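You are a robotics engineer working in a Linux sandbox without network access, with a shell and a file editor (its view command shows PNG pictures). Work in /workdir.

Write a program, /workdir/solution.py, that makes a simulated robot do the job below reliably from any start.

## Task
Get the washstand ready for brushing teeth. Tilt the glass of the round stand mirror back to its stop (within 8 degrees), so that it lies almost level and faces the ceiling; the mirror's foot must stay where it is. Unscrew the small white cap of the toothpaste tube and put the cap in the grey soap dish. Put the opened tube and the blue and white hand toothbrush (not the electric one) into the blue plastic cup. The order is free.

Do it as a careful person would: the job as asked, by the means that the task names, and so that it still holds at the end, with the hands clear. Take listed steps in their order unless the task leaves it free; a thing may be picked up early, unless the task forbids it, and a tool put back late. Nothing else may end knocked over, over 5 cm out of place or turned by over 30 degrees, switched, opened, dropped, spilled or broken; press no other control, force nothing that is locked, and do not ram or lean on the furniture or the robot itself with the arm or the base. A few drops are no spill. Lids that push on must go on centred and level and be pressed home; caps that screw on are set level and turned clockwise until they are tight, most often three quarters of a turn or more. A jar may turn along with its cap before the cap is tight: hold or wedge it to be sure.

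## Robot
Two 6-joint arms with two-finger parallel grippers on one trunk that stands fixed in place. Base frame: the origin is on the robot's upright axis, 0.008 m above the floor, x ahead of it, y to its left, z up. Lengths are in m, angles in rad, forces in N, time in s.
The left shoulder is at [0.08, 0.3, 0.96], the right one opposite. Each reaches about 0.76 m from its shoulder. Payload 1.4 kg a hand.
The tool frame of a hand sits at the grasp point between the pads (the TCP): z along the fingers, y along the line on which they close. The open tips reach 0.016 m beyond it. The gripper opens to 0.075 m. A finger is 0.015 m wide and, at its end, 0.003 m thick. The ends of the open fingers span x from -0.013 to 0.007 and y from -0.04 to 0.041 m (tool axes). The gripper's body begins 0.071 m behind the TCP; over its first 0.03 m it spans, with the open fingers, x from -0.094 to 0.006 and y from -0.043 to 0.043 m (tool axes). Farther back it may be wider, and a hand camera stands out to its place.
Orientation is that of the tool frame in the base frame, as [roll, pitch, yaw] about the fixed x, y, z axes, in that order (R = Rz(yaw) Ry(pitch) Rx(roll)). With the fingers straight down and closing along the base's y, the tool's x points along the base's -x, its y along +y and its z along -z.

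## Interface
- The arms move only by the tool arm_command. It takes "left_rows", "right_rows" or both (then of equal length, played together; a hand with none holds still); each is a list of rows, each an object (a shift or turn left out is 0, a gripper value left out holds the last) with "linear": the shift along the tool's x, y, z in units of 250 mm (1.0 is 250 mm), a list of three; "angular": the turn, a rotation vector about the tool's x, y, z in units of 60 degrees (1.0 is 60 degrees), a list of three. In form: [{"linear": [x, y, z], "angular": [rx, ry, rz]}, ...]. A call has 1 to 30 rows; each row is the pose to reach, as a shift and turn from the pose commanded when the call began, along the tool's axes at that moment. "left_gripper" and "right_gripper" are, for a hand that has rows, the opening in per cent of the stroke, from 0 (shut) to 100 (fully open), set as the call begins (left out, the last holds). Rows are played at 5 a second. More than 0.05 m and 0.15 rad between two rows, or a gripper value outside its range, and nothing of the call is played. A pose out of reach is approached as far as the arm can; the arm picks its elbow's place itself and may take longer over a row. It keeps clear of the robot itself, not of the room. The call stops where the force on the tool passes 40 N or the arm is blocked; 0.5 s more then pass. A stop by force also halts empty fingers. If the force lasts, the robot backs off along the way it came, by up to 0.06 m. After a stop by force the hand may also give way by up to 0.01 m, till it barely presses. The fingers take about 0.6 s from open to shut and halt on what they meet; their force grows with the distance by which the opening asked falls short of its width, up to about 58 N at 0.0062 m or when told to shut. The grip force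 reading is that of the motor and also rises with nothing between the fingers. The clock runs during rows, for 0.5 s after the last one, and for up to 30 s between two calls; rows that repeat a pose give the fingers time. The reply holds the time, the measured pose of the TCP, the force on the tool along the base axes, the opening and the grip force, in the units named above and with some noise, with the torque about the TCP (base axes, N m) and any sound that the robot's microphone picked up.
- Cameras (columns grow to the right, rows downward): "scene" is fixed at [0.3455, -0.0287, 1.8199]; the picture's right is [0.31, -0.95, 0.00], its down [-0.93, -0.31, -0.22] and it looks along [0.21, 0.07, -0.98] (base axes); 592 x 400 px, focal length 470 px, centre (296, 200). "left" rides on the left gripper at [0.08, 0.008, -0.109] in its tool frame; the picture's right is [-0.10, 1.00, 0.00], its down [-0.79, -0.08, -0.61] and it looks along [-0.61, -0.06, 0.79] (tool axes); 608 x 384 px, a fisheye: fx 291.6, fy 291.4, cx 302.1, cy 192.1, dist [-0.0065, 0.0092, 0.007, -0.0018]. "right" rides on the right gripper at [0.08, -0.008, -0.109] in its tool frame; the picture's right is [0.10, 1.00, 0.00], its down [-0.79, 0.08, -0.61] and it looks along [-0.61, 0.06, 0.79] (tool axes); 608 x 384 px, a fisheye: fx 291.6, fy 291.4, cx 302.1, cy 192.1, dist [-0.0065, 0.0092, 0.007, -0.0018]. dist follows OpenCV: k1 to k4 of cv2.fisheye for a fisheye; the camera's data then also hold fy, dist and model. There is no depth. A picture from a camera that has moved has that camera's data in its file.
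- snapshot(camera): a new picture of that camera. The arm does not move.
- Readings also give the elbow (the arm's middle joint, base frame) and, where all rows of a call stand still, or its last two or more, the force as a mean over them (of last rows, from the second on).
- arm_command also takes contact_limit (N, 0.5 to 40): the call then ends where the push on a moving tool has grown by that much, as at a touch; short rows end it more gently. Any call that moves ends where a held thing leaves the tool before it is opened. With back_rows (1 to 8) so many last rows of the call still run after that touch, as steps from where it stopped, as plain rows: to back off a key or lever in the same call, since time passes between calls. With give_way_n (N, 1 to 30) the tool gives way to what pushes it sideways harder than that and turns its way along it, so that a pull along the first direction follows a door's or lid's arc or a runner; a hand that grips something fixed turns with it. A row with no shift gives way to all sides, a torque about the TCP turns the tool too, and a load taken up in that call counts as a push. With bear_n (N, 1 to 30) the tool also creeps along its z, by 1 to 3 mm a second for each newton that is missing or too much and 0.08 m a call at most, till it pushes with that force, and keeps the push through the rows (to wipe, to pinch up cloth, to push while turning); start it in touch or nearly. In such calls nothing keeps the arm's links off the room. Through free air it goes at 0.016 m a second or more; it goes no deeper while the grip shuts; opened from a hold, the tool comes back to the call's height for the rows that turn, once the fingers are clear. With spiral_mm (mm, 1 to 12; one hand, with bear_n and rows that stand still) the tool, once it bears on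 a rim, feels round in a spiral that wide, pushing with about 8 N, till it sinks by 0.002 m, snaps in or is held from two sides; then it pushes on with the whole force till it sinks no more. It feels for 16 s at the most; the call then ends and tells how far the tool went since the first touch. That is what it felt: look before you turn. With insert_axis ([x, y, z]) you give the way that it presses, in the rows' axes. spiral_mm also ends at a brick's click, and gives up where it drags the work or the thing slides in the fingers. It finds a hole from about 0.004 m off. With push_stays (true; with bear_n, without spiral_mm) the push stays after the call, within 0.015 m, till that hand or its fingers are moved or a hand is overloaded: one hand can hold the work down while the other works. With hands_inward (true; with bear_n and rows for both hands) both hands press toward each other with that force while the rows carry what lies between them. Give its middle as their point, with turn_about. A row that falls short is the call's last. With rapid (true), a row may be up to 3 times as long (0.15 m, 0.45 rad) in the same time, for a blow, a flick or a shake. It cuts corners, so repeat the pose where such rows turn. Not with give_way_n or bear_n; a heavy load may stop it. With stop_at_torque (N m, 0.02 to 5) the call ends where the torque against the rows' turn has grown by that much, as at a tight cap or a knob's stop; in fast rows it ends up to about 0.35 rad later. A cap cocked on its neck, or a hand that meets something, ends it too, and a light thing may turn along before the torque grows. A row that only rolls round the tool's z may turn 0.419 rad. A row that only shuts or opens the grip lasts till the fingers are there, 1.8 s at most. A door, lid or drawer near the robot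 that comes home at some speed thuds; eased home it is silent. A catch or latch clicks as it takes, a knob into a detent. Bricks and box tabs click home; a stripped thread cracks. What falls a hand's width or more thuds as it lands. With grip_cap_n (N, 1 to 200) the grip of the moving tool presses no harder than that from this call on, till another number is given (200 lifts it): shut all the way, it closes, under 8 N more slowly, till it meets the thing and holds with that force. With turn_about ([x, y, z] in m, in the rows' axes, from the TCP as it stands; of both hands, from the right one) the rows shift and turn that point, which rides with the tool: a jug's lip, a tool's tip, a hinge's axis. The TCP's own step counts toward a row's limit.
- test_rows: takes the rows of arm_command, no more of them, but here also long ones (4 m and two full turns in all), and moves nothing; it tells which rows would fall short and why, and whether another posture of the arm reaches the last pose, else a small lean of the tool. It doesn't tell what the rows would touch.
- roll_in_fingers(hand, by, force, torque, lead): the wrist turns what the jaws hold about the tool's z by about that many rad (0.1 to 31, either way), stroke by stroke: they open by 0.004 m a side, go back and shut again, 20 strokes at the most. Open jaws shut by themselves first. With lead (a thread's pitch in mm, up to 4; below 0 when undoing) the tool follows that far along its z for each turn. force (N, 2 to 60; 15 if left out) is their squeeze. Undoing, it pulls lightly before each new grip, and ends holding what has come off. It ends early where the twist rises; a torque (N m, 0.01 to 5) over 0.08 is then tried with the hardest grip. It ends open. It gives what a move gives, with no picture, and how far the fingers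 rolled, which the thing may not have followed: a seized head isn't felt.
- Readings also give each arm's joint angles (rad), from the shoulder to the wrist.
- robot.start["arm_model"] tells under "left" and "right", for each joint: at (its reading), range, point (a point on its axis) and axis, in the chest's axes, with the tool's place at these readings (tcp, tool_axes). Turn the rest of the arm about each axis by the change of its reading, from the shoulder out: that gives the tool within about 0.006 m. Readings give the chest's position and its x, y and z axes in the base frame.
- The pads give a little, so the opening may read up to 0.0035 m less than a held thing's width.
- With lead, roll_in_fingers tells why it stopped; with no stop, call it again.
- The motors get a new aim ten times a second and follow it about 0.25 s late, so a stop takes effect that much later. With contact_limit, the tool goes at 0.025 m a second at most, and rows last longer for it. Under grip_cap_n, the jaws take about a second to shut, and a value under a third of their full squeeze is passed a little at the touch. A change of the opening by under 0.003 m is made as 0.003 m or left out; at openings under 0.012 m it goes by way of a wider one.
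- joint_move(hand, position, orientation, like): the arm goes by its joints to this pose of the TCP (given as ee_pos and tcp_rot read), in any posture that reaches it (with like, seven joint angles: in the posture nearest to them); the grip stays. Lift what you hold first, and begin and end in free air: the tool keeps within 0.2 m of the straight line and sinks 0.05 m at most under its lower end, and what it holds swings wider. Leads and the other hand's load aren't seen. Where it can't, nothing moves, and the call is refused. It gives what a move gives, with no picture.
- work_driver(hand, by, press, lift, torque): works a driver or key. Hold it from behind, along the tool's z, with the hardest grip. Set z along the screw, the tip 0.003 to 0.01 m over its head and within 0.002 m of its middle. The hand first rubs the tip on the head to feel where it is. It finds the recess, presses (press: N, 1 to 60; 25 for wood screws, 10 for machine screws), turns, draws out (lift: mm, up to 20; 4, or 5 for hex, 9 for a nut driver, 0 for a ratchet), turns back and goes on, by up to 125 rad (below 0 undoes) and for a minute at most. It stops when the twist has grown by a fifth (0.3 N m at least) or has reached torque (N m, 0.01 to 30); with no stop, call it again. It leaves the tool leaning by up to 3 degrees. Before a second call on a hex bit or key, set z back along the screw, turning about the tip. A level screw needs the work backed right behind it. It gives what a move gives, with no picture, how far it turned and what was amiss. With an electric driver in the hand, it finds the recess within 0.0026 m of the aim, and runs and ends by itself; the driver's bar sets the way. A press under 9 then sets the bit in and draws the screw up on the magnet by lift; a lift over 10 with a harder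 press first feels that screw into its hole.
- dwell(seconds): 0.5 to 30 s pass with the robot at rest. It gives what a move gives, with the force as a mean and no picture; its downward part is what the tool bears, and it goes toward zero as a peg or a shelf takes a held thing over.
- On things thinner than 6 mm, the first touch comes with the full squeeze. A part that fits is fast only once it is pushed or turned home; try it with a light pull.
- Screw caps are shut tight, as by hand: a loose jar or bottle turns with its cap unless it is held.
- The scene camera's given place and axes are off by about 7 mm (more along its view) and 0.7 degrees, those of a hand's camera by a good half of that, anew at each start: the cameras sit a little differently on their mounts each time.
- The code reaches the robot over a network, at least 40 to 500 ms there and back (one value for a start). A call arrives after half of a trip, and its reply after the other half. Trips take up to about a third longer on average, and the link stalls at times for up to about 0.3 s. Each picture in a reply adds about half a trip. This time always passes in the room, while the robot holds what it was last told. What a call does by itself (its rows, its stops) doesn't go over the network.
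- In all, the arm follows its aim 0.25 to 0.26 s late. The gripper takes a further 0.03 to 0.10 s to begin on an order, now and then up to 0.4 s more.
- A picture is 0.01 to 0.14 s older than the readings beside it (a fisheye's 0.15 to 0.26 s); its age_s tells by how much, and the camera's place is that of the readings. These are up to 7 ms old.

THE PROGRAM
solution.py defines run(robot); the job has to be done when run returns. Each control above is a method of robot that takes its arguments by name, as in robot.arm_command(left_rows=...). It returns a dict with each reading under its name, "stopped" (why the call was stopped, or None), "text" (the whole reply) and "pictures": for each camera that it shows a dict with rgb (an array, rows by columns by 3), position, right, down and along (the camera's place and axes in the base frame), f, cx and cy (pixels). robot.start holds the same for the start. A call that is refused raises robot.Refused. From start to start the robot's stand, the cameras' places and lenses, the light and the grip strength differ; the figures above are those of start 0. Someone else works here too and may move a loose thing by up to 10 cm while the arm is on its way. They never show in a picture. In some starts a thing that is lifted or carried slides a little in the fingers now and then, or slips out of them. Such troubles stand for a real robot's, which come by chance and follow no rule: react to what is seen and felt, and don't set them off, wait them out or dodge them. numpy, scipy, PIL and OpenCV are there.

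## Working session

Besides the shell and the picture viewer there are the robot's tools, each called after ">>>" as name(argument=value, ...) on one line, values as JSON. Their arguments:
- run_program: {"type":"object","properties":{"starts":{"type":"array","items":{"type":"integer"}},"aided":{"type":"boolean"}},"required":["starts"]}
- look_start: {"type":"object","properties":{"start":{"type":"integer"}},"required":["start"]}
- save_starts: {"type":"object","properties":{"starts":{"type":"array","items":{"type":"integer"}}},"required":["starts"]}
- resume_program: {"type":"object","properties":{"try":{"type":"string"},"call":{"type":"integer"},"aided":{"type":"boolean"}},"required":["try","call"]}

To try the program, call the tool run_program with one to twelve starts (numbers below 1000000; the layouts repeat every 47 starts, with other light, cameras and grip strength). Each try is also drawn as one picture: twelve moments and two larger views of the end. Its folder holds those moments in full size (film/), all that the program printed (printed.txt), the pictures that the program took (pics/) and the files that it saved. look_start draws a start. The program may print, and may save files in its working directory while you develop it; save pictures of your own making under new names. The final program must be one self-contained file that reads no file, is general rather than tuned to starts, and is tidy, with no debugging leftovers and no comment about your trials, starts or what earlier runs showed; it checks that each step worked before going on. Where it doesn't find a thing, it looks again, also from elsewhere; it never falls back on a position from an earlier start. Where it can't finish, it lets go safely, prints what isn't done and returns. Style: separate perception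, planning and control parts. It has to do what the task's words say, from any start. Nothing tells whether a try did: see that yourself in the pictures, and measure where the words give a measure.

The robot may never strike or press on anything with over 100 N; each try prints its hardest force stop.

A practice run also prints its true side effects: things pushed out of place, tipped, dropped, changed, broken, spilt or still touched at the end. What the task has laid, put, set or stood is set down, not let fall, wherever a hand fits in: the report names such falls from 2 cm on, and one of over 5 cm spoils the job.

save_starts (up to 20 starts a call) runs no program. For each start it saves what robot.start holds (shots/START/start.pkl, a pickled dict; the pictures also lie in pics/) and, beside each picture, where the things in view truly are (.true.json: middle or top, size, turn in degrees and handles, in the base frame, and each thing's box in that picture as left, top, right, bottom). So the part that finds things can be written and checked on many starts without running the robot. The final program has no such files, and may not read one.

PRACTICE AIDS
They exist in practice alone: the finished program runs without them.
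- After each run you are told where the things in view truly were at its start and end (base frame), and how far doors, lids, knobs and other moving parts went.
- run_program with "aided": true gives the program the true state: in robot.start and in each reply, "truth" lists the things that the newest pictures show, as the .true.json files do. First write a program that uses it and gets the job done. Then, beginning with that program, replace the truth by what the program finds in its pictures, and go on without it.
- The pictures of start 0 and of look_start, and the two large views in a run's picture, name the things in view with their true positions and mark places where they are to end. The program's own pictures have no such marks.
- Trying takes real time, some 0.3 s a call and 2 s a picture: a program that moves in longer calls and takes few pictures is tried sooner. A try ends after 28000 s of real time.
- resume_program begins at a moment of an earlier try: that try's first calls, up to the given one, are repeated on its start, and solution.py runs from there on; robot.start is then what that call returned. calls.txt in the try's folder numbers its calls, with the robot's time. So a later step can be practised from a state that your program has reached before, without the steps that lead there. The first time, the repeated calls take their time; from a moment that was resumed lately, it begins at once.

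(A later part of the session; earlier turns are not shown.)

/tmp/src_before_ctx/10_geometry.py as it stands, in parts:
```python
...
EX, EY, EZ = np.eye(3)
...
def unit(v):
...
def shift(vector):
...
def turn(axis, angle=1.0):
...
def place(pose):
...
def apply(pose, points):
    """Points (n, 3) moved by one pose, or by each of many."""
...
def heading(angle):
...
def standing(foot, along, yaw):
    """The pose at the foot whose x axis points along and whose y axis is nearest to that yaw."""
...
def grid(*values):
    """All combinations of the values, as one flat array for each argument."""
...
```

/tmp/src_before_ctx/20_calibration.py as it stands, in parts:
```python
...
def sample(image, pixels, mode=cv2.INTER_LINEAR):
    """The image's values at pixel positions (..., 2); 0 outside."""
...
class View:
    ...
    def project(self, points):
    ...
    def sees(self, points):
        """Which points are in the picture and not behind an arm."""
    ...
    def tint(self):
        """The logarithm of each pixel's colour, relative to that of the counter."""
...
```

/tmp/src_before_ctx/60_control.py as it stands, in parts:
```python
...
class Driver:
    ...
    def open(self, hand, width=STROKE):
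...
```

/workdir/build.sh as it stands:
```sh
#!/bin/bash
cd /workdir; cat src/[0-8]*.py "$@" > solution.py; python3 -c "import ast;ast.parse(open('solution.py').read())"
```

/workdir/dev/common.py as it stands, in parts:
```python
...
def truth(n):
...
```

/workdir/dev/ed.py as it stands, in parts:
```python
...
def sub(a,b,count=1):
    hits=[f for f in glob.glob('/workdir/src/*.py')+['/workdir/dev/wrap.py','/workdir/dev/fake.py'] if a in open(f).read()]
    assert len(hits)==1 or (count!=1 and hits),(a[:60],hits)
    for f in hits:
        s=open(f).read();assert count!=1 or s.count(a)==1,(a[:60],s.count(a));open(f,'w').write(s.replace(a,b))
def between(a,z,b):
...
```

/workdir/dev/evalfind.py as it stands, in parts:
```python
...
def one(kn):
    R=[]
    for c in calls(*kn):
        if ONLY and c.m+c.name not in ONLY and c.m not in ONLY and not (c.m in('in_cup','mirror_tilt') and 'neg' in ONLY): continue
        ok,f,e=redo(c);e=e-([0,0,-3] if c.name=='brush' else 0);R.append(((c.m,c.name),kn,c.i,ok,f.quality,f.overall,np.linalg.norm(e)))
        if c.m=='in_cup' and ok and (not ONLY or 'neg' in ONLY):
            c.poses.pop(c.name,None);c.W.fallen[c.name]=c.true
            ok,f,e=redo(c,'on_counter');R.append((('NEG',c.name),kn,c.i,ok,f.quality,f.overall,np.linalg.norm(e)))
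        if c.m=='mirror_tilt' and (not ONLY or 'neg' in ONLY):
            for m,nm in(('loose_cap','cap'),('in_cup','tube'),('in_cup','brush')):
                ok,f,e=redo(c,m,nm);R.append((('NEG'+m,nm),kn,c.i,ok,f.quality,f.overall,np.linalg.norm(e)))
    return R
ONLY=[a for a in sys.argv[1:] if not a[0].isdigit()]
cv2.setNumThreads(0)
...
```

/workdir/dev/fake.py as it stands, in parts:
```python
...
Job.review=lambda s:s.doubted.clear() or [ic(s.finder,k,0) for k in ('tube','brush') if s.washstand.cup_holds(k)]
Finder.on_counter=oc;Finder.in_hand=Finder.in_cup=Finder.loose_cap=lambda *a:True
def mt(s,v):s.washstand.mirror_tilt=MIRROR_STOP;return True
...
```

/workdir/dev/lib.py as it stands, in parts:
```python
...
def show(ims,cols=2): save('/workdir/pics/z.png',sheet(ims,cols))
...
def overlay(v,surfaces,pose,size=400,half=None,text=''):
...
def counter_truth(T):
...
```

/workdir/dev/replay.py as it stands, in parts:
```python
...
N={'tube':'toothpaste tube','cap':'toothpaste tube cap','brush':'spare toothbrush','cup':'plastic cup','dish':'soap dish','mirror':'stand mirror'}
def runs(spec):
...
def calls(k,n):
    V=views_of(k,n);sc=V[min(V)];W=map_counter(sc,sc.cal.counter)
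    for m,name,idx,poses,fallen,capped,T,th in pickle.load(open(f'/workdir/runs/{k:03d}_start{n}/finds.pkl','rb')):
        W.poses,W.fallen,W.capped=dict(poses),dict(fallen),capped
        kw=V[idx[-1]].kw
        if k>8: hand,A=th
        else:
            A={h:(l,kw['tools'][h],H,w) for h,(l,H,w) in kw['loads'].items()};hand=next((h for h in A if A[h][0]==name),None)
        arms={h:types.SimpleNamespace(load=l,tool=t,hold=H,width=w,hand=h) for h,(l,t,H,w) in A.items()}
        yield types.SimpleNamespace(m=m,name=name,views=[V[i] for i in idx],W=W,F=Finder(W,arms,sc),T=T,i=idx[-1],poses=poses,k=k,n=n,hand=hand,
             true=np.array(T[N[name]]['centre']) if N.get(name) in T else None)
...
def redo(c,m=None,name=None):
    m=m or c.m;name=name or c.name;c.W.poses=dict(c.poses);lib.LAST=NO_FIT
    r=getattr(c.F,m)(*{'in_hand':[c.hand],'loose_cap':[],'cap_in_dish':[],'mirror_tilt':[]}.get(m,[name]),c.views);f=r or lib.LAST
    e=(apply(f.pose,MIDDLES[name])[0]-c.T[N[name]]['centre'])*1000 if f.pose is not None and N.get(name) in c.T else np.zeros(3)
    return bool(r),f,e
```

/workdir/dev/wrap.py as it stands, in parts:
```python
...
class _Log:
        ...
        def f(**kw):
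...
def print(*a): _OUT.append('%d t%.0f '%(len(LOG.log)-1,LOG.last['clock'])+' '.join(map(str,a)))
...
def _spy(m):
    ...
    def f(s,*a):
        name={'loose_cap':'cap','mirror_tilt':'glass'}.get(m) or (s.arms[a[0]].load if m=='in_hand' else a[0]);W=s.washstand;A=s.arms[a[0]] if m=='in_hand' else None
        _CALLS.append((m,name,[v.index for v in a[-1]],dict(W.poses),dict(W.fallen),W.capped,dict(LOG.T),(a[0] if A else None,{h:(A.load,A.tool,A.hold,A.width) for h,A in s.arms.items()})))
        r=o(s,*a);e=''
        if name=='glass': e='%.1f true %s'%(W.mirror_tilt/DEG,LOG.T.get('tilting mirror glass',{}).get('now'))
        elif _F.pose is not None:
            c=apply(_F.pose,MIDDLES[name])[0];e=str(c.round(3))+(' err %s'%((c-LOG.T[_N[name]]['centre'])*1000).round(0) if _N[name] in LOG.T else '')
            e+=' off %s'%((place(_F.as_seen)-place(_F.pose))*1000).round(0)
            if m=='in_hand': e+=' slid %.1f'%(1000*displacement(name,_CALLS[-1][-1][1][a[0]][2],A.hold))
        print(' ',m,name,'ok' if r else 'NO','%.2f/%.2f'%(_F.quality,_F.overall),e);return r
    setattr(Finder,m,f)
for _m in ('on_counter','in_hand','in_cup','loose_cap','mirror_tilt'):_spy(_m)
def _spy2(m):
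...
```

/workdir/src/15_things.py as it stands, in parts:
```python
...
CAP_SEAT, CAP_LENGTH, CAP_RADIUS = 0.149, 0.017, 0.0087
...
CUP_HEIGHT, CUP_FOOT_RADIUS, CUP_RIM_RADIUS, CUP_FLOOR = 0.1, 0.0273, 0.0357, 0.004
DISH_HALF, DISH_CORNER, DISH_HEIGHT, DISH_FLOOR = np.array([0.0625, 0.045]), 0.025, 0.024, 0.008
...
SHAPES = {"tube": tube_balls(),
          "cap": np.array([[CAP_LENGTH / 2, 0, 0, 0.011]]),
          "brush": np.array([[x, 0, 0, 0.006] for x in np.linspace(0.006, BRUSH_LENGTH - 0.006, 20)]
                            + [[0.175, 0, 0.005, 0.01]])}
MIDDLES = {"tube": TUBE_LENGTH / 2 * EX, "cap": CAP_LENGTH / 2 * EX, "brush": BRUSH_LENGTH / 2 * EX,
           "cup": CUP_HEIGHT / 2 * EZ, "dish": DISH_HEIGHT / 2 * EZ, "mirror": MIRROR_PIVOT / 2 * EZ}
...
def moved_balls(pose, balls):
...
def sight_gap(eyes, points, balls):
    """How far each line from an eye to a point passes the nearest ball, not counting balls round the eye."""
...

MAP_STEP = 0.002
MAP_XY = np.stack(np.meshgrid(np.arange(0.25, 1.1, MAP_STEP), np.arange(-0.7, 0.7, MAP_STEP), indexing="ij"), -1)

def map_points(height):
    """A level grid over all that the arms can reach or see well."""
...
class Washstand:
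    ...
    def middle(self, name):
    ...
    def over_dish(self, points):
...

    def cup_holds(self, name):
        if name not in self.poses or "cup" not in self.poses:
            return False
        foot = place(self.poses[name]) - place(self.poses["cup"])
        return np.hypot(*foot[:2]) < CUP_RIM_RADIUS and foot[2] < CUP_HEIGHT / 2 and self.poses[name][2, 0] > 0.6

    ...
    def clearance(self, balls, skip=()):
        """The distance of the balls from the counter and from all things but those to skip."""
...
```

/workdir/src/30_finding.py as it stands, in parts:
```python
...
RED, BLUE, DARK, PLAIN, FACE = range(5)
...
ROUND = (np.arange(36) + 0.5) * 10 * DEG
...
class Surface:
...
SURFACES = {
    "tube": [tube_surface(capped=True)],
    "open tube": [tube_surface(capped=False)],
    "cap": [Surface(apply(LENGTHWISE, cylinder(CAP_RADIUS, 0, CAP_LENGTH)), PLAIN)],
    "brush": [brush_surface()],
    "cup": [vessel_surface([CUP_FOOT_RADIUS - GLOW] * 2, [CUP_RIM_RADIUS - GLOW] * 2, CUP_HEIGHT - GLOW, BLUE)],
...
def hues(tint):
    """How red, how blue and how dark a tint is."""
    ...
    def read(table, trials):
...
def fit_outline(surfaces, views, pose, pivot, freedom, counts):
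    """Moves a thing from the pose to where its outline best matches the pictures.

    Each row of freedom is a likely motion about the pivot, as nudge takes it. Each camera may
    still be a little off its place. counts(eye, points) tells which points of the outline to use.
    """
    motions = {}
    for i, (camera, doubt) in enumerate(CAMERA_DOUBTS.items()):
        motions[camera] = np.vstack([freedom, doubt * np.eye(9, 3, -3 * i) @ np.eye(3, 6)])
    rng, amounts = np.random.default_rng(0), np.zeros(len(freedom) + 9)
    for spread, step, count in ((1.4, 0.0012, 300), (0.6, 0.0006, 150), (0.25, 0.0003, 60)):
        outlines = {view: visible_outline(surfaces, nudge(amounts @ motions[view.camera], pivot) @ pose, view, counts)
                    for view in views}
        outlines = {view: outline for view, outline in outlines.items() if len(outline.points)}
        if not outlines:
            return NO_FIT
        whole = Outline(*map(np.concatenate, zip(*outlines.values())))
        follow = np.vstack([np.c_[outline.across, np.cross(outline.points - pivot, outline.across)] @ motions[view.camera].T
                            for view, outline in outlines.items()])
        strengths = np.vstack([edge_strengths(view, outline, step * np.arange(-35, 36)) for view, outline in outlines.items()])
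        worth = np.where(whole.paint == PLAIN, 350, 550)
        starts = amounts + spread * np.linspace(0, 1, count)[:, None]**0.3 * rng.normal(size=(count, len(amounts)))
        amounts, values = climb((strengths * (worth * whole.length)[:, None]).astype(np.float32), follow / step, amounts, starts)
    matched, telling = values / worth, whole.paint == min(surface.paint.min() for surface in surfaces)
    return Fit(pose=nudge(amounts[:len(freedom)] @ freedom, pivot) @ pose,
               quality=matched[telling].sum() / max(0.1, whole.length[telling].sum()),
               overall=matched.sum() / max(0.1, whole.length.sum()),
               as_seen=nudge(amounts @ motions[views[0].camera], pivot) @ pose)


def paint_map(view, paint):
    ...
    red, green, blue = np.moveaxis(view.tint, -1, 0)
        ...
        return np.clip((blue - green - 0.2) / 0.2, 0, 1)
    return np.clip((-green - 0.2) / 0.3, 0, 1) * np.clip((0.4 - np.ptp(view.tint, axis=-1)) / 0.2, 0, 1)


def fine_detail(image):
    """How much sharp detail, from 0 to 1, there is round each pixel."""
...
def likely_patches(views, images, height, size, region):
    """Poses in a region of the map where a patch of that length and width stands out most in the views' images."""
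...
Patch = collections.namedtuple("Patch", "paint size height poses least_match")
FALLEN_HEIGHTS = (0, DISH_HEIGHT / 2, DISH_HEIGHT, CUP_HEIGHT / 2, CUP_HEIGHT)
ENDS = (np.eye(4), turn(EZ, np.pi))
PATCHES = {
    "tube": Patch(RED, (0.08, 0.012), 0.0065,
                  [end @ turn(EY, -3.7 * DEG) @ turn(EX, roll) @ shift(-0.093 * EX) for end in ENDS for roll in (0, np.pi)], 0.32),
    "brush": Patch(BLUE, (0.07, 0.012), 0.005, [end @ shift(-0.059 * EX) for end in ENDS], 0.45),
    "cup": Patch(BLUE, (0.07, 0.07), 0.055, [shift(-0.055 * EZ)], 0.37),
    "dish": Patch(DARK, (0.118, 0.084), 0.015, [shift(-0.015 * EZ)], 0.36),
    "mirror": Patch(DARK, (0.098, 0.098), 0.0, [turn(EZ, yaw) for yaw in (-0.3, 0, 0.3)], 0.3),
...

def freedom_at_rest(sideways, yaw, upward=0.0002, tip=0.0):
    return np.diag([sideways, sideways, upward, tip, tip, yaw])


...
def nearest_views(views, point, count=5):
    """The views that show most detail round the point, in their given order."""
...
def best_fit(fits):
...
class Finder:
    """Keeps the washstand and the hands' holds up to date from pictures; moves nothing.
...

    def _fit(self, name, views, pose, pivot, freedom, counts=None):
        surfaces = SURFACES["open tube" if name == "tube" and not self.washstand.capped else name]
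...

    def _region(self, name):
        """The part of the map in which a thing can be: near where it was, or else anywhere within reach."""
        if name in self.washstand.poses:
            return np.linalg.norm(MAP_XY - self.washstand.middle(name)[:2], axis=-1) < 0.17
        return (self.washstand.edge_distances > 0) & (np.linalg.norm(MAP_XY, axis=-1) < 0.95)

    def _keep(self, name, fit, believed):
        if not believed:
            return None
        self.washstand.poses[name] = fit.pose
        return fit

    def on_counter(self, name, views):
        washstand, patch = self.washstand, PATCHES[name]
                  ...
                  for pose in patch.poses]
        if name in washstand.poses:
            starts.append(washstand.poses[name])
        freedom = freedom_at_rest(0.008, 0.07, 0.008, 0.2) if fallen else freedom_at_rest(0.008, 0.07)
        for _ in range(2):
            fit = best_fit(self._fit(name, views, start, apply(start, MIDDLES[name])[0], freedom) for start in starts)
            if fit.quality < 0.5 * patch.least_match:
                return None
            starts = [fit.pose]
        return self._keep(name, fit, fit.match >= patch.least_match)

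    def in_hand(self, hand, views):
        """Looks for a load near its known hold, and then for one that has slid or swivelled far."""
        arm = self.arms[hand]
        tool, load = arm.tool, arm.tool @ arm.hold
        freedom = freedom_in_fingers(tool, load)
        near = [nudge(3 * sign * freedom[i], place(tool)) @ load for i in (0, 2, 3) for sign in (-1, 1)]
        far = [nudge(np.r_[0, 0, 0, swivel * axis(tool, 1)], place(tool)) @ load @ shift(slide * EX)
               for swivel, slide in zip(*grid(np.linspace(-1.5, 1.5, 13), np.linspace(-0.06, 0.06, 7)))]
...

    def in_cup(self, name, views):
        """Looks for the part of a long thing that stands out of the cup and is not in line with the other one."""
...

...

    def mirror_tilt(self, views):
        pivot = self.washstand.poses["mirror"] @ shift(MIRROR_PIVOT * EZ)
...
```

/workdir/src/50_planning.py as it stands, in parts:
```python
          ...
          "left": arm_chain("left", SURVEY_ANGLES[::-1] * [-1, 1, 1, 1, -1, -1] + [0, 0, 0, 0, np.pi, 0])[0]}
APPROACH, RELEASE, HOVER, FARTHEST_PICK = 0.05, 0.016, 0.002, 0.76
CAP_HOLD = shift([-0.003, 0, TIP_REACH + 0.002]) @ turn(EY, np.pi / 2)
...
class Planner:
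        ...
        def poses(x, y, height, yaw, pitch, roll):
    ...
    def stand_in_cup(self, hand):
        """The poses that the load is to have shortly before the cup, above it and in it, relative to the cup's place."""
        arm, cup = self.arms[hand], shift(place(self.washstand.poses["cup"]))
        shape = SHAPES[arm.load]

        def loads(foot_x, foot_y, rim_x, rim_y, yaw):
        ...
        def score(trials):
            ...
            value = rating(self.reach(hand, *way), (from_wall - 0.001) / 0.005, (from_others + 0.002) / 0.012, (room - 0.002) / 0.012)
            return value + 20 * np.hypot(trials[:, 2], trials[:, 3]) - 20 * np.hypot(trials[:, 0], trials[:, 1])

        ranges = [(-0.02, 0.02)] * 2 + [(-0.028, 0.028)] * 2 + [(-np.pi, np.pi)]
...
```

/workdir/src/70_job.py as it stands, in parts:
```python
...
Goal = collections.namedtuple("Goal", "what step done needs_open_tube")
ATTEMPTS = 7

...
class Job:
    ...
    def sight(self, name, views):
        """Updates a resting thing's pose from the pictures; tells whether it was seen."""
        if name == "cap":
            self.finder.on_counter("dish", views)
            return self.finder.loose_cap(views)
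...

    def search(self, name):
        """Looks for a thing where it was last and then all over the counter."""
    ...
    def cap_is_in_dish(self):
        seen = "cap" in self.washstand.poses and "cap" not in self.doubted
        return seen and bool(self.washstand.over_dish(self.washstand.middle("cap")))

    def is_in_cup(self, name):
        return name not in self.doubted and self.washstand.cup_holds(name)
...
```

```bash
cd /workdir/dev && cat > /tmp/e3.py <<'EOF'
import sys;sys.path.insert(0,'/workdir/dev')
from ed import *
between('    def in_cup(self, name, views):','    def mirror_tilt(self','''    def _leaning_in_cup(self, name):
        """Poses in which a long thing may lean on the cup's rim, each with its freedom. The tube leans on a flat side."""
        floor = place(self.washstand.poses["cup"]) + CUP_FLOOR * EZ
        for way in ROUND[::4]:
            out, across = heading(way), heading(way + np.pi / 2)
            if name == "brush":
                yield standing(floor - 0.008 * out, 0.037 * out + CUP_HEIGHT * EZ, way), freedom_at_rest(0.005, 0.25, 0.002, 0.1)
                continue
            round_the_rim, leaning = 0.25 * np.r_[0.027 * across, EZ], np.r_[0, 0, 0, 0.06 * across]
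            freedom = np.vstack([freedom_at_rest(0.0015, 0.05, 0.001, 0.015), round_the_rim, leaning])
            for foot, side in zip(*grid([-0.016, 0.01], [-1, 1])):
                yield standing(floor + foot * out, (0.028 - foot) * out + CUP_HEIGHT * EZ, way + side * np.pi / 2), freedom

    def in_cup(self, name, views):
        """Looks for the part of a long thing that stands out of the cup and is not in line with the other one."""
        washstand, other = self.washstand, "tube" if name == "brush" else "brush"
        neighbour = moved_balls(washstand.poses[other], SHAPES[other]) if washstand.cup_holds(other) else np.zeros((0, 4))

        def counts(eye, points):
            return (points[:, 2] > washstand.counter + CUP_HEIGHT) & (sight_gap(eye, 2 * points - eye, neighbour) > 0.003)

        starts = list(self._leaning_in_cup(name))
        if washstand.cup_holds(name) and name == "brush":
            starts.append((washstand.poses[name], starts[0][1]))
        fits = [self._fit(name, views, start, apply(start, CUP_HEIGHT * EX)[0], freedom, counts) for start, freedom in starts]
        fit = best_fit(fits if name == "tube" else [fit._replace(quality=fit.overall) for fit in fits])
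        return self._keep(name, fit, fit.overall > 0.45 and fit.quality > 0.2)

    def _cap_near(self, spots, views, least_match):
        """Looks for the cap at each of the spots. Its pose is given as if it lay."""
        attitudes = [turn(EY, np.pi / 2), *turn(EZ, np.arange(4) * np.pi / 4)]
        freedom = freedom_at_rest(0.004, 0.25, 0.001, 0.1)
        fit = best_fit(self._fit("cap", views, shift(spot) @ attitude @ shift(-MIDDLES["cap"]), spot, freedom)
                       for spot in spots for attitude in attitudes)
        if fit.match < least_match:
            return None
        pose, as_seen = shift(apply(np.array([fit.pose, fit.as_seen]), MIDDLES["cap"])[:, 0] - MIDDLES["cap"])
        return self._keep("cap", fit._replace(pose=pose, as_seen=as_seen), True)

    def cap_in_dish(self, views):
        """Looks where something small in the dish is bright or has sharp edges, and where the cap was last."""
        washstand = self.washstand
        height = washstand.counter + DISH_FLOOR + CAP_RADIUS
        region = washstand.over_dish(map_points(height))
        patches = likely_patches(views, [fine_detail(view.tint) for view in views], height, CAP_PATCH, region)[:2]
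        for view in views:
            bright = np.clip(view.tint.min(-1) / 0.7 + 1.2, 0, 1)
            patches += likely_patches([view], [bright], height, CAP_PATCH, region)[:1]
        last = [washstand.middle("cap")] if washstand.dish_holds("cap") else []
        return self._cap_near([*map(place, patches), *last], views, 0.5)

    def cap_on_counter(self, views):
        """Looks where something small has come since the start or has sharp edges."""
        washstand = self.washstand
        scene = next(view for view in views if view.camera == "scene")
        height = washstand.counter + CAP_RADIUS
        region = self._region("cap") & (MAP_XY[..., 0] < FARTHEST_PICK)
        region &= washstand.clearance(np.dstack([map_points(height), 0 * region])[:, :, None], ("cap", "counter")) > 0.004
        patches = likely_patches([scene], [fine_detail(scene.tint - self.first_scene.tint)], height, CAP_PATCH, region)
        patches += likely_patches(views, [fine_detail(view.tint) for view in views], height, CAP_PATCH, region)
        return self._cap_near(map(place, patches), views, 0.57)

''')
sub('''FALLEN_HEIGHTS = (''','''CAP_PATCH = (0.02, 0.02)
FALLEN_HEIGHTS = (''')
sub('''APPROACH, RELEASE, HOVER, FARTHEST_PICK = 0.05, 0.016, 0.002, 0.76''','''APPROACH, RELEASE, HOVER = 0.05, 0.016, 0.002''')
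sub('''MAP_STEP = 0.002
''','''MAP_STEP, FARTHEST_PICK = 0.002, 0.76
''')
sub('''    def cup_holds(self, name):''','''    def dish_holds(self, name):
        return name in self.poses and bool(self.over_dish(self.middle(name)))

    def cup_holds(self, name):''')
between('''        seen = "cap" in self.washstand.poses and''','''    def is_in_cup''','''        return "cap" not in self.doubted and self.washstand.dish_holds("cap")

''')
between('''        if name == "cap":
            self.finder.on_counter("dish", views)''','''    def search(self''','''        washstand, finder = self.washstand, self.finder
        if name == "cap":
            finder.on_counter("dish", views)
            return finder.cap_in_dish(views) or (None if washstand.dish_holds(name) else finder.cap_on_counter(views))
        fit = None if washstand.cup_holds(name) else finder.on_counter(name, views)
        if fit is None and (washstand.cup_holds(name) or name in washstand.fallen):
            return finder.on_counter("cup", views) and finder.in_cup(name, views)
        return fit

''')
between('''    def _region(self, name):''','''    def _keep''','''    def _region(self, name):
        """The part of the map in which a thing can be: near where it was, or else anywhere, but not where another stands."""
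        washstand = self.washstand
        if name in washstand.poses:
            region = np.linalg.norm(MAP_XY - washstand.middle(name)[:2], axis=-1) < 0.17
        else:
            region = (washstand.edge_distances > 0) & (np.linalg.norm(MAP_XY, axis=-1) < 0.95)
        for other in {"cup", "mirror"} & set(washstand.poses) - {name}:
            if name not in washstand.fallen:
                region &= np.linalg.norm(MAP_XY - washstand.middle(other)[:2], axis=-1) > (0.03 if name in SHAPES else 0.07)
        return region

''')
between('''        if name in washstand.poses:
            starts.append(washstand.poses[name])
        freedom = freedom_at_rest(0.008, 0.07, 0.008''','''    def in_hand(self''','''        freedom = freedom_at_rest(0.008, 0.07, 0.008, 0.2) if fallen else freedom_at_rest(0.008, 0.07)

        def fitted(start):
            return self._fit(name, views, start, apply(start, MIDDLES[name])[0], freedom)

        fit = best_fit(map(fitted, starts))
        if name in washstand.poses:
            stayed = fitted(washstand.poses[name])
            fit = stayed if stayed.match > fit.match - 0.03 else fit
        if fit.quality < 0.5 * patch.least_match:
            return None
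        fit = fitted(fit.pose)
        return self._keep(name, fit, fit.match >= patch.least_match)

''')
sub('''    matched, telling = values / worth, whole.paint == min(surface.paint.min() for surface in surfaces)
''','''    matched, telling = values / worth, whole.paint == min(surface.paint.min() for surface in surfaces)
    enough = max(0.1, np.ptp(surfaces[0].points, axis=(0, 1)).sum())
''')
sub('''overall=matched.sum() / max(0.1, whole''','''overall=matched.sum() / max(enough, whole''')
# cup plan
sub('''            return value + 20 * np.hypot(trials[:, 2], trials[:, 3]) - 20 * np.hypot(trials[:, 0], trials[:, 1])
''','''            outward = (unit(trials[:, 2:4]) * (trials[:, :2] + trials[:, 2:4])).sum(1)
            return value + 100 * np.minimum(from_others, 0.012) + (70 if arm.load == "tube" else 20) * outward
''')
sub('''"""The poses that the load is to have shortly before the cup, above it and in it, relative to the cup's place."""''','''"""The poses that the load is to have shortly before the cup, above it and in it, relative to the cup's place.

        The load is stood close to the wall, where it stays upright and leaves room for the next one.
        """''')
sub('''Finder.in_hand=Finder.in_cup=Finder.loose_cap=''','''Finder.in_hand=Finder.in_cup=Finder.cap_in_dish=''')
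sub('''{'loose_cap':'cap','mirror_tilt':'glass'}''','''{'cap_in_dish':'cap','cap_on_counter':'cap','mirror_tilt':'glass'}''')
sub("""'in_cup','loose_cap','mirror_tilt')""","""'in_cup','cap_in_dish','cap_on_counter','mirror_tilt')""")
EOF
python3 /tmp/e3.py
python3 - <<'EOF'
s=open('replay.py').read()
s=s.replace("'loose_cap':[],","'cap_on_counter':[],").replace("        kw=V[idx[-1]].kw\n","        kw=V[idx[-1]].kw\n        if m=='loose_cap': m='cap_in_dish' if W.over_dish(np.array(T[N['cap']]['centre'])) else 'cap_on_counter'\n")
open('replay.py','w').write(s)
s=open('evalfind.py').read()
s=s.replace("(('loose_cap','cap'),","(('cap_in_dish','cap'),('cap_on_counter','cap'),")
s=s.replace("    return R\n","        if c.name=='dish' and c.F.arms['right'].load=='cap' and not ONLY:\n            ok,f,e=redo(c,'cap_in_dish','cap');R.append((('NEGheld','cap'),kn,c.i,ok,f.quality,f.overall,np.linalg.norm(e)))\n    return R\n")
open('evalfind.py','w').write(s)
EOF
OMP_NUM_THREADS=1 timeout 575 python3 evalfind.py 12
```

```text
NEG brush 5 q [0.27 0.29 0.38 0.44] o [0.34 0.38 0.56]  
      (12, 20) 277 True 0.40/0.56 e923
NEG tube 16 q [0.05 0.08 0.17 0.31] o [0.21 0.3  0.53]  
      (12, 26) 320 True 0.31/0.53 e842
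NEGcap_in_dish cap 8 q [0.49 0.5  0.53 0.56] o [0.49 0.53 0.56]  
      (12, 20) 45 True 0.54/0.54 e49 
      (12, 21) 45 True 0.55/0.55 e46 
      (12, 23) 43 True 0.53/0.53 e53 
      (12, 24) 45 True 0.56/0.56 e46 
      (12, 25) 45 True 0.54/0.54 e69
NEGcap_on_counter cap 8 q [0.33 0.34 0.37 0.49] o [0.33 0.37 0.49] 
NEGheld cap 12 q [0.   0.17 0.35 0.47] o [0.   0.35 0.47] 
NEGin_cup brush 8 q [0.19 0.19 0.21 0.23] o [0.19 0.21 0.23] 
NEGin_cup tube 8 q [0. 0. 0. 0.] o [0.35 0.45 0.51] 
cap_in_dish cap 24 q [0.59 0.63 0.7  0.77] o [0.59 0.7  0.77] e [1.6 6.6 7.4] 
      (12, 24) 169 False 0.39/0.39 e42
in_cup brush 8 q [0.48 0.49 0.52 0.59] o [0.48 0.52 0.59] e [6.6 8.4 8.9] 
      (12, 21) 264 False 0.36/0.36 e7 
      (12, 22) 266 False 0.33/0.33 e7 
      (12, 25) 275 True 0.46/0.46 e15 
      (12, 26) 320 False 0.38/0.38 e8
in_cup tube 16 q [0.34 0.37 0.52 0.66] o [0.48 0.55 0.65] e [ 1.9  7.2 11.2]
in_hand brush 42 q [0.42 0.45 0.6  0.67] o [0.49 0.62 0.69] e [3.6 6.4 8.4]
in_hand tube 94 q [0.26 0.4  0.46 0.56] o [0.44 0.53 0.63] e [1.7 6.1 8.9]
mirror_tilt glass 8 q [0.68 0.7  0.75 0.78] o [0.68 0.75 0.78] e [0. 0. 0.]
on_counter brush 22 q [0.53 0.61 0.64 0.7 ] o [0.45 0.54 0.6 ] e [1.8 2.4 5.9]
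on_counter cup 80 q [0.57 0.59 0.64 0.75] o [0.55 0.63 0.75] e [1.7 5.4 6.5]
on_counter dish 44 q [0.46 0.52 0.59 0.68] o [0.46 0.59 0.68] e [1.8 6.9 7.4] 
      (12, 23) 27 True 0.52/0.52 e176 
      (12, 26) 149 False 0.35/0.35 e26 
      (12, 26) 156 False 0.35/0.35 e188 
      (12, 26) 159 False 0.34/0.34 e24 
      (12, 26) 162 True 0.38/0.38 e560
on_counter mirror 16 q [0.44 0.46 0.51 0.54] o [0.44 0.51 0.54] e [1.3 6.  8.3]
on_counter tube 18 q [0.33 0.35 0.39 0.48] o [0.39 0.44 0.47] e [1.3 4.  7.2]
```

```bash
cd /workdir/dev && cat > /tmp/e3.py <<'EOF'
import sys;sys.path.insert(0,'/workdir/dev')
from ed import *
sub('''max(0.1, np.ptp(surfaces[0].points, axis=(0, 1)).sum())''','''max(0.1, 2.7 * np.ptp(surfaces[0].points[..., 1]))''')
sub('''quality=matched[telling].sum() / max(0.1, ''','''quality=matched[telling].sum() / max(enough, ''')
between('''        """Looks where something small in the dish is bright or''','''    def cap_on_counter''','''        """Looks where something small in the dish is bright, and where the cap was last."""
        washstand = self.washstand
        height = washstand.counter + DISH_FLOOR + CAP_RADIUS
        region = washstand.over_dish(map_points(height))
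        spots = [washstand.middle("cap")] if washstand.dish_holds("cap") else []
        for view in views:
            bright = np.clip(view.tint.min(-1) / 0.7 + 0.8, 0, 1)
            spots += map(place, likely_patches([view], [bright], height, CAP_PATCH, region)[:1])
        return self._cap_near(spots, views, 0.54)

''')
sub('''[shift(-0.015 * EZ)], 0.36)''','''shift(-0.015 * EZ) @ turn(EZ, np.arange(6) * np.pi / 6), 0.4)''')
EOF
python3 /tmp/e3.py; cat > /tmp/surv.py <<'EOF'
import sys;sys.path.insert(0,'/workdir/dev')
from replay import *
import multiprocessing as mp
cv2.setNumThreads(0)
def one(kn):
    R=[]
    for j,c in enumerate(calls(*kn)):
        if j>=5: break
        fits=[];o=c.F._fit
        def f(*a): r=o(*a);fits.append(r);return r
        c.F._fit=f;redo(c);t=np.array(truth(c.n%47)[N[c.name]]['centre']) if c.true is None else c.true
        E=[(np.linalg.norm(apply(r.pose,MIDDLES[c.name])[0]-t),r) for r in fits if r.pose is not None]
        good=max([r.match for e,r in E if e<0.012],default=0);bad=max([(r.match,r.quality,apply(r.pose,MIDDLES[c.name])[0].round(2).tolist(),round(e,2)) for e,r in E if e>0.012],default=(0,0,0))
        R.append((c.name,kn,good,bad))
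    return R
with mp.Pool(2,maxtasksperchild=1) as p: R=sum(p.map(one,runs(sys.argv[1:]),1),[])
for name in PATCHES:
    X=sorted([r for r in R if r[0]==name],key=lambda r:r[2]-r[3][0]);print(name,'true',np.percentile([r[2] for r in X],[0,10,50]).round(2))
    for r in X[:4]: print('   ',r[1],'%.2f false %.2f q%.2f'%(r[2],*r[3][:2]),*r[3][2:])
EOF
OMP_NUM_THREADS=1 python3 /tmp/surv.py 9 10 12
```

```text
tube true [0.38 0.39 0.41]
    (12, 25) 0.40 false 0.25 q0.18 [0.53, 0.03, 0.78] 0.02
    (12, 27) 0.38 false 0.23 q0.17 [0.56, 0.06, 0.78] 0.02
    (12, 20) 0.40 false 0.25 q0.18 [0.55, -0.11, 0.78] 0.03
    (10, 17) 0.43 false 0.28 q0.21 [0.56, -0.14, 0.79] 0.03
brush true [0.58 0.6  0.63]
    (12, 27) 0.59 false 0.50 q0.58 [0.48, 0.08, 0.78] 0.07
    (12, 20) 0.61 false 0.52 q0.60 [0.48, -0.07, 0.78] 0.07
    (12, 21) 0.60 false 0.51 q0.58 [0.45, -0.0, 0.78] 0.07
    (12, 25) 0.58 false 0.49 q0.57 [0.45, 0.05, 0.78] 0.08
cup true [0.64 0.65 0.68]
    (12, 20) 0.68 false 0.17 q0.17 [0.62, -0.35, 0.83] 0.03
    (9, 11) 0.66 false 0.14 q0.14 [0.6, -0.36, 0.82] 0.03
    (9, 9) 0.69 false 0.17 q0.17 [0.74, -0.29, 0.84] 0.03
    (12, 23) 0.66 false 0.13 q0.13 [0.72, -0.23, 0.82] 0.04
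dish true [0.49 0.52 0.54]
    (12, 23) 0.49 false 0.52 q0.52 [0.78, 0.06, 0.79] 0.18
    (12, 26) 0.50 false 0.49 q0.49 [0.79, 0.03, 0.8] 0.18
    (12, 27) 0.52 false 0.51 q0.51 [0.74, 0.13, 0.79] 0.18
    (12, 24) 0.54 false 0.52 q0.52 [0.8, 0.11, 0.79] 0.2
mirror true [0.44 0.47 0.51]
    (12, 27) 0.47 false 0.28 q0.28 [0.76, 0.14, 0.83] 0.3
    (10, 15) 0.48 false 0.27 q0.27 [0.76, 0.15, 0.84] 0.29
    (9, 14) 0.46 false 0.25 q0.25 [0.64, -0.11, 0.84] 0.37
    (10, 16) 0.50 false 0.28 q0.28 [0.57, -0.73, 0.83] 0.94
```

```bash
cd /workdir/dev && cat > /tmp/e3.py <<'EOF'
import sys;sys.path.insert(0,'/workdir/dev')
from ed import *
between('def hues(tint):','def edge_strengths','''def hues(tint):
    """How red, how blue and how dark a grey a tint is."""
    red, green, blue = np.moveaxis(tint, -1, 0)
    grey = np.clip((0.42 - np.maximum(np.abs(red - green), np.abs(blue - green))) / 0.2, 0, 1)
    return np.array([np.maximum(red - green - np.abs(blue - green), 0), np.maximum(blue - green - 0.05, 0),
                     -grey * (red + green + blue) / 3])


''')
EOF
python3 /tmp/e3.py; sed -i 's/if j>=5: break/if c.m!="on_counter" or c.name=="cup" or (kn==(12,26) and c.i>140): continue/; s/R.append((c.name,kn,good/R.append((c.name,(*kn,c.i),good/; s/X\[:4\]/X[:7]/; s/for name in PATCHES:/for name in set(PATCHES)-{"cup"}:/' /tmp/surv.py;  OMP_NUM_THREADS=1 timeout 575 python3 /tmp/surv.py 9 12
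```

```text
tube true [0.38 0.39 0.43]
    (12, 25, 27) 0.40 false 0.25 q0.18 [0.53, 0.03, 0.78] 0.02
    (12, 27, 27) 0.38 false 0.23 q0.17 [0.56, 0.06, 0.78] 0.02
    (12, 20, 27) 0.40 false 0.25 q0.18 [0.55, -0.11, 0.78] 0.03
    (9, 8, 27) 0.41 false 0.26 q0.19 [0.58, -0.14, 0.79] 0.03
    (12, 22, 27) 0.41 false 0.26 q0.22 [0.6, -0.06, 0.79] 0.03
    (9, 12, 27) 0.40 false 0.24 q0.18 [0.58, -0.08, 0.78] 0.03
    (9, 9, 27) 0.43 false 0.27 q0.20 [0.63, -0.07, 0.79] 0.02
mirror true [0.43 0.44 0.51]
    (12, 23, 33) 0.44 false 0.30 q0.30 [0.45, 0.2, 0.83] 0.16
    (12, 24, 33) 0.46 false 0.26 q0.26 [0.44, 0.33, 0.83] 0.17
    (9, 8, 33) 0.55 false 0.34 q0.34 [0.45, 0.11, 0.84] 0.18
    (9, 14, 27) 0.46 false 0.25 q0.25 [0.64, -0.11, 0.84] 0.37
    (9, 11, 27) 0.44 false 0.22 q0.22 [0.59, -0.2, 0.83] 0.37
    (12, 27, 27) 0.47 false 0.25 q0.25 [0.75, 0.14, 0.83] 0.29
    (12, 26, 33) 0.51 false 0.28 q0.28 [0.43, 0.21, 0.85] 0.18
dish true [0.46 0.52 0.6 ]
    (12, 26, 140) 0.46 false 0.44 q0.44 [0.69, -0.1, 0.8] 0.02
    (9, 7, 137) 0.54 false 0.50 q0.50 [0.78, -0.04, 0.8] 0.18
    (9, 8, 132) 0.54 false 0.49 q0.49 [0.78, -0.1, 0.79] 0.18
    (9, 9, 143) 0.47 false 0.40 q0.40 [0.7, -0.14, 0.8] 0.02
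    (12, 27, 194) 0.59 false 0.52 q0.52 [0.74, 0.13, 0.79] 0.18
    (12, 23, 27) 0.49 false 0.40 q0.40 [0.78, 0.06, 0.79] 0.17
    (12, 27, 27) 0.52 false 0.43 q0.43 [0.74, 0.14, 0.79] 0.19
brush true [0.49 0.58 0.62]
    (12, 20, 201) 0.60 false 0.52 q0.54 [0.52, -0.03, 0.78] 0.07
    (9, 6, 260) 0.62 false 0.54 q0.55 [0.53, -0.11, 0.79] 0.07
    (12, 27, 27) 0.59 false 0.50 q0.58 [0.48, 0.08, 0.78] 0.07
    (9, 8, 197) 0.61 false 0.52 q0.55 [0.51, -0.1, 0.79] 0.07
    (12, 27, 265) 0.49 false 0.40 q0.44 [0.56, 0.07, 0.78] 0.07
    (12, 20, 27) 0.61 false 0.52 q0.60 [0.48, -0.07, 0.78] 0.07
    (12, 21, 27) 0.60 false 0.51 q0.58 [0.45, -0.0, 0.78] 0.07
```

```bash
cd /workdir/dev && cat > /tmp/v.py <<'EOF'
import sys;sys.path.insert(0,'/workdir/dev')
from replay import *
ims=[]
for k,n,i in((9,7,137),(12,27,194)):
  for c in calls(k,n):
    if c.name=='dish' and c.i==i:
        fits=[];o=c.F._fit
        def f(*a): r=o(*a);fits.append(r);return r
        c.F._fit=f;redo(c);P=max([r for r in fits if r.pose is not None and np.linalg.norm(place(r.pose)-c.true)>0.1],key=lambda r:r.match).pose
        for v in c.views:
            ims.append(overlay(v,SURFACES['dish'],P,size=330,text=f'{c.i} {v.camera}'))
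            print(v.camera,[sample(v.tint,v.project(np.array([p+[0,0,h]]))).round(2) for p,h in((place(P),0.025),(place(P)-[0.03,0,0],0.005),(c.true,0))])
show(ims,3)
EOF
python3 /tmp/v.py
```

```text
right [array([[-0.95, -0.95, -0.93]], dtype=float32), array([[-0.52, -0.6 , -1.03]], dtype=float32), array([[-0.42, -0.4 , -0.36]], dtype=float32)]
left [array([[-0.91, -0.9 , -0.87]], dtype=float32), array([[-2.28, -2.32, -2.31]], dtype=float32), array([[-0.01, -0.84, -0.87]], dtype=float32)]
scene [array([[-1.23, -0.74, -1.11]], dtype=float32), array([[-0.27, -0.34, -0.71]], dtype=float32), array([[-0.53, -0.5 , -0.46]], dtype=float32)]
left [array([[0., 0., 0.]], dtype=float32), array([[0., 0., 0.]], dtype=float32), array([[-0.16, -0.18, -0.13]], dtype=float32)]
right [array([[-0.48, -0.28, -0.45]], dtype=float32), array([[-0.18, -0.27, -0.61]], dtype=float32), array([[-0.27, -0.27, -0.25]], dtype=float32)]
scene [array([[-1.18, -0.71, -1.05]], dtype=float32), array([[-0.24, -0.26, -0.35]], dtype=float32), array([[-0.33, -0.31, -0.27]], dtype=float32)]
```

View /workdir/pics/z.png

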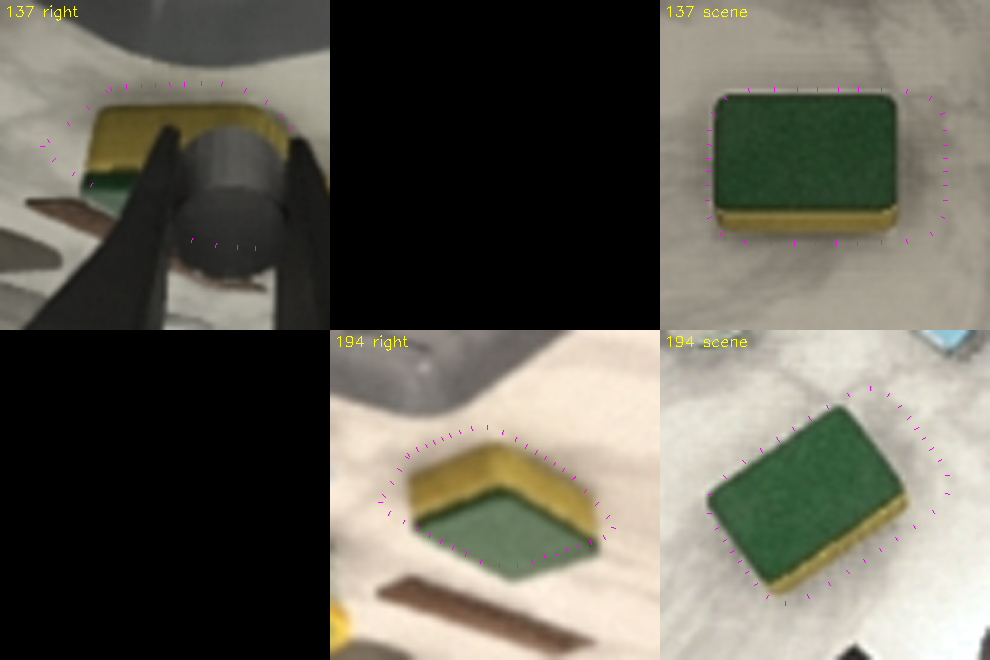

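```bash
cd /workdir/dev && cat > /tmp/e3.py <<'EOF'
import sys;sys.path.insert(0,'/workdir/dev')
from ed import *
between('def hues(tint):','def edge_strengths','''def hues(tint):
    """How red, how blue and how dark a tint is."""
    red, green, blue = np.moveaxis(tint, -1, 0)
    return np.array([np.maximum(red - green - np.abs(blue - green), 0), np.maximum(blue - green - 0.05, 0),
                     -(red + green + blue) / 3])


''')
between('''    "dish": Patch(DARK''','''def freedom_at_rest''','''    "mirror": Patch(DARK, (0.098, 0.098), 0.0, turn(EZ, [-0.3, 0, 0.3]), 0.35),
    "dish": Patch(DARK, (0.118, 0.084), 0.015, shift(-0.015 * EZ) @ turn(EZ, np.arange(6) * np.pi / 6), 0.38),
}


''')
between('''    def _fit(self, name, views''','''    def _keep''','''    def _unscreened(self, name):
        """A test for points of a thing that no other thing hides from an eye."""
        loads = [moved_balls(arm.tool @ arm.hold, SHAPES[arm.load] + [0, 0, 0, 0.004])
                 for arm in self.arms.values() if arm.load not in (None, name)]
        screens = np.vstack([self.washstand.screens(["mirror" if name == "glass" else name]), *loads])
        return lambda eye, points: sight_gap(eye, points, screens) > 0

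    def _fit(self, name, views, pose, pivot, freedom, counts=None):
        surfaces = SURFACES["open tube" if name == "tube" and not self.washstand.capped else name]
        return fit_outline(surfaces, nearest_views(views, pivot), pose, pivot, freedom, counts or self._unscreened(name))

    def _may_be_dish(self, pose, views):
        """Whether what has the dish's outline there is grey, and is not the mirror."""
        if "mirror" in self.washstand.poses and np.linalg.norm(place(pose - self.washstand.poses["mirror"])) < 0.07:
            return False
        points, counts = apply(pose, 0.022 * heading(ROUND) + DISH_HEIGHT * EZ), self._unscreened("dish")
        tints = np.vstack([sample(view.tint, view.project(points))[view.sees(points) & counts(place(view.pose), points)]
                           for view in views])
        return (np.ptp(tints, axis=1) > 0.2).sum() < 0.35 * len(tints)

    def _region(self, name):
        """The part of the map in which a thing can be: near where it was, or else anywhere in front of the robot."""
        if name in self.washstand.poses:
            return np.linalg.norm(MAP_XY - self.washstand.middle(name)[:2], axis=-1) < 0.17
        return (self.washstand.edge_distances > 0) & (np.linalg.norm(MAP_XY - [0.35, 0], axis=-1) < 0.6)

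''')
sub('''        fit = best_fit(map(fitted, starts))
''','''        fits = (fit for fit in map(fitted, starts) if fit.match > 0)
        fit = best_fit(fit for fit in fits if name != "dish" or self._may_be_dish(fit.pose, views))
''')
sub('''np.clip((-green - 0.2) / 0.3, 0, 1) * np.clip((0.4 - np.ptp(view.tint, axis=-1)) / 0.2, 0, 1)''','''np.clip((-green - 0.15) / 0.3, 0, 1) * np.clip((0.35 - np.ptp(view.tint, axis=-1)) / 0.15, 0, 1)''')
EOF
python3 /tmp/e3.py; cat > /tmp/v.py <<'EOF'
import sys;sys.path.insert(0,'/workdir/dev')
from replay import *
import multiprocessing as mp
cv2.setNumThreads(0)
def one(kn):
    R=[]
    for c in calls(*kn):
        if c.name=='dish':
            P=counter_truth(truth(c.n))['dish'];c.poses.pop('dish',0);c.poses['mirror']=counter_truth(truth(c.n))['mirror'];ok,f,e=redo(c)
            r=[]
            for pose in (P,P@shift([0.115,0.135,0])):
                points, counts = apply(pose, 0.022 * heading(ROUND) + DISH_HEIGHT * EZ), c.F._unscreened("dish")
                tints = np.vstack([sample(view.tint, view.project(points))[view.sees(points) & counts(place(view.pose), points)] for view in c.views])
                r.append((np.ptp(tints,axis=1)>0.2).mean() if len(tints) else 0.5)
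            R.append(r)
            if not ok or np.linalg.norm(e)>10: print(kn,c.i,ok,round(f.match,2),e.round())
    return R
with mp.Pool(2,maxtasksperchild=1) as p: R=np.array(sum(p.map(one,runs(['9','10','12']),1),[]))
print(len(R),np.sort(R[:,0])[-8:].round(2),np.sort(R[:,1])[:8].round(2))
EOF
OMP_NUM_THREADS=1 timeout 575 python3 /tmp/v.py
```

```text
(9, 12) 131 True 0.48 [-227. -284.    1.]
(12, 26) 140 True 0.43 [11. -1.  0.]
83 [0. 0. 0. 0. 0. 0. 0. 0.] [0.72 0.76 0.79 0.79 0.79 0.8  0.81 0.81]
```

```bash
cd /workdir/dev && OMP_NUM_THREADS=1 timeout 578 python3 evalfind.py 9 12 in_cup cap_in_dish neg
```

```text
NEG brush 17 q [0.21 0.29 0.33 0.52] o [0.26 0.38 0.51]  
      (9, 12) 222 True 0.52/0.51 e832
NEG tube 25 q [0.   0.06 0.12 0.23] o [0.21 0.29 0.46] 
NEGcap_in_dish cap 17 q [0.29 0.35 0.44 0.52] o [0.29 0.44 0.52] 
NEGcap_on_counter cap 17 q [0.21 0.33 0.4  0.49] o [0.21 0.4  0.49] 
NEGin_cup brush 17 q [0.34 0.35 0.38 0.4 ] o [0.34 0.38 0.4 ] 
NEGin_cup tube 17 q [0. 0. 0. 0.] o [0.35 0.42 0.51] 
cap_in_dish cap 33 q [0.6  0.64 0.69 0.77] o [0.6  0.69 0.77] e [2.  5.3 7.4] 
      (12, 24) 169 False 0.35/0.35 e10
in_cup brush 17 q [0.54 0.57 0.6  0.67] o [0.54 0.6  0.67] e [ 7.1  9.5 10.4] 
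      (9, 13) 224 True 0.49/0.49 e27 
      (12, 25) 275 True 0.60/0.60 e15
in_cup tube 25 q [0.34 0.4  0.52 0.66] o [0.5  0.58 0.65] e [ 1.6  6.3 11.2]
mirror_tilt glass 17 q [0.64 0.66 0.72 0.78] o [0.64 0.72 0.78] e [0. 0. 0.]
```

```bash
cd /workdir/dev && cat > /tmp/e3.py <<'EOF'
import sys;sys.path.insert(0,'/workdir/dev')
from ed import *
between('''        """The part of the map in which a thing can be''','''    def _keep''','''        """The part of the map in which a thing can be: near where it was or fell, or else anywhere before the robot."""
        washstand = self.washstand
        if name in washstand.poses:
            centre, radius = washstand.middle(name), 0.17
        elif name in washstand.fallen:
            centre, radius = washstand.fallen[name], 0.38
        else:
            centre, radius = 0.35 * EX, 0.6
        return (washstand.edge_distances > -0.02) & (np.linalg.norm(MAP_XY - centre[:2], axis=-1) < radius)

''')
sub("ATTEMPTS = 7","ATTEMPTS = 9")
EOF
python3 /tmp/e3.py; python3 fake.py 3; cd ..; ./build.sh dev/wrap.py
```

```text
3 The washstand is ready.
   clock 297 calls 113 pics 83 cpu 82
```

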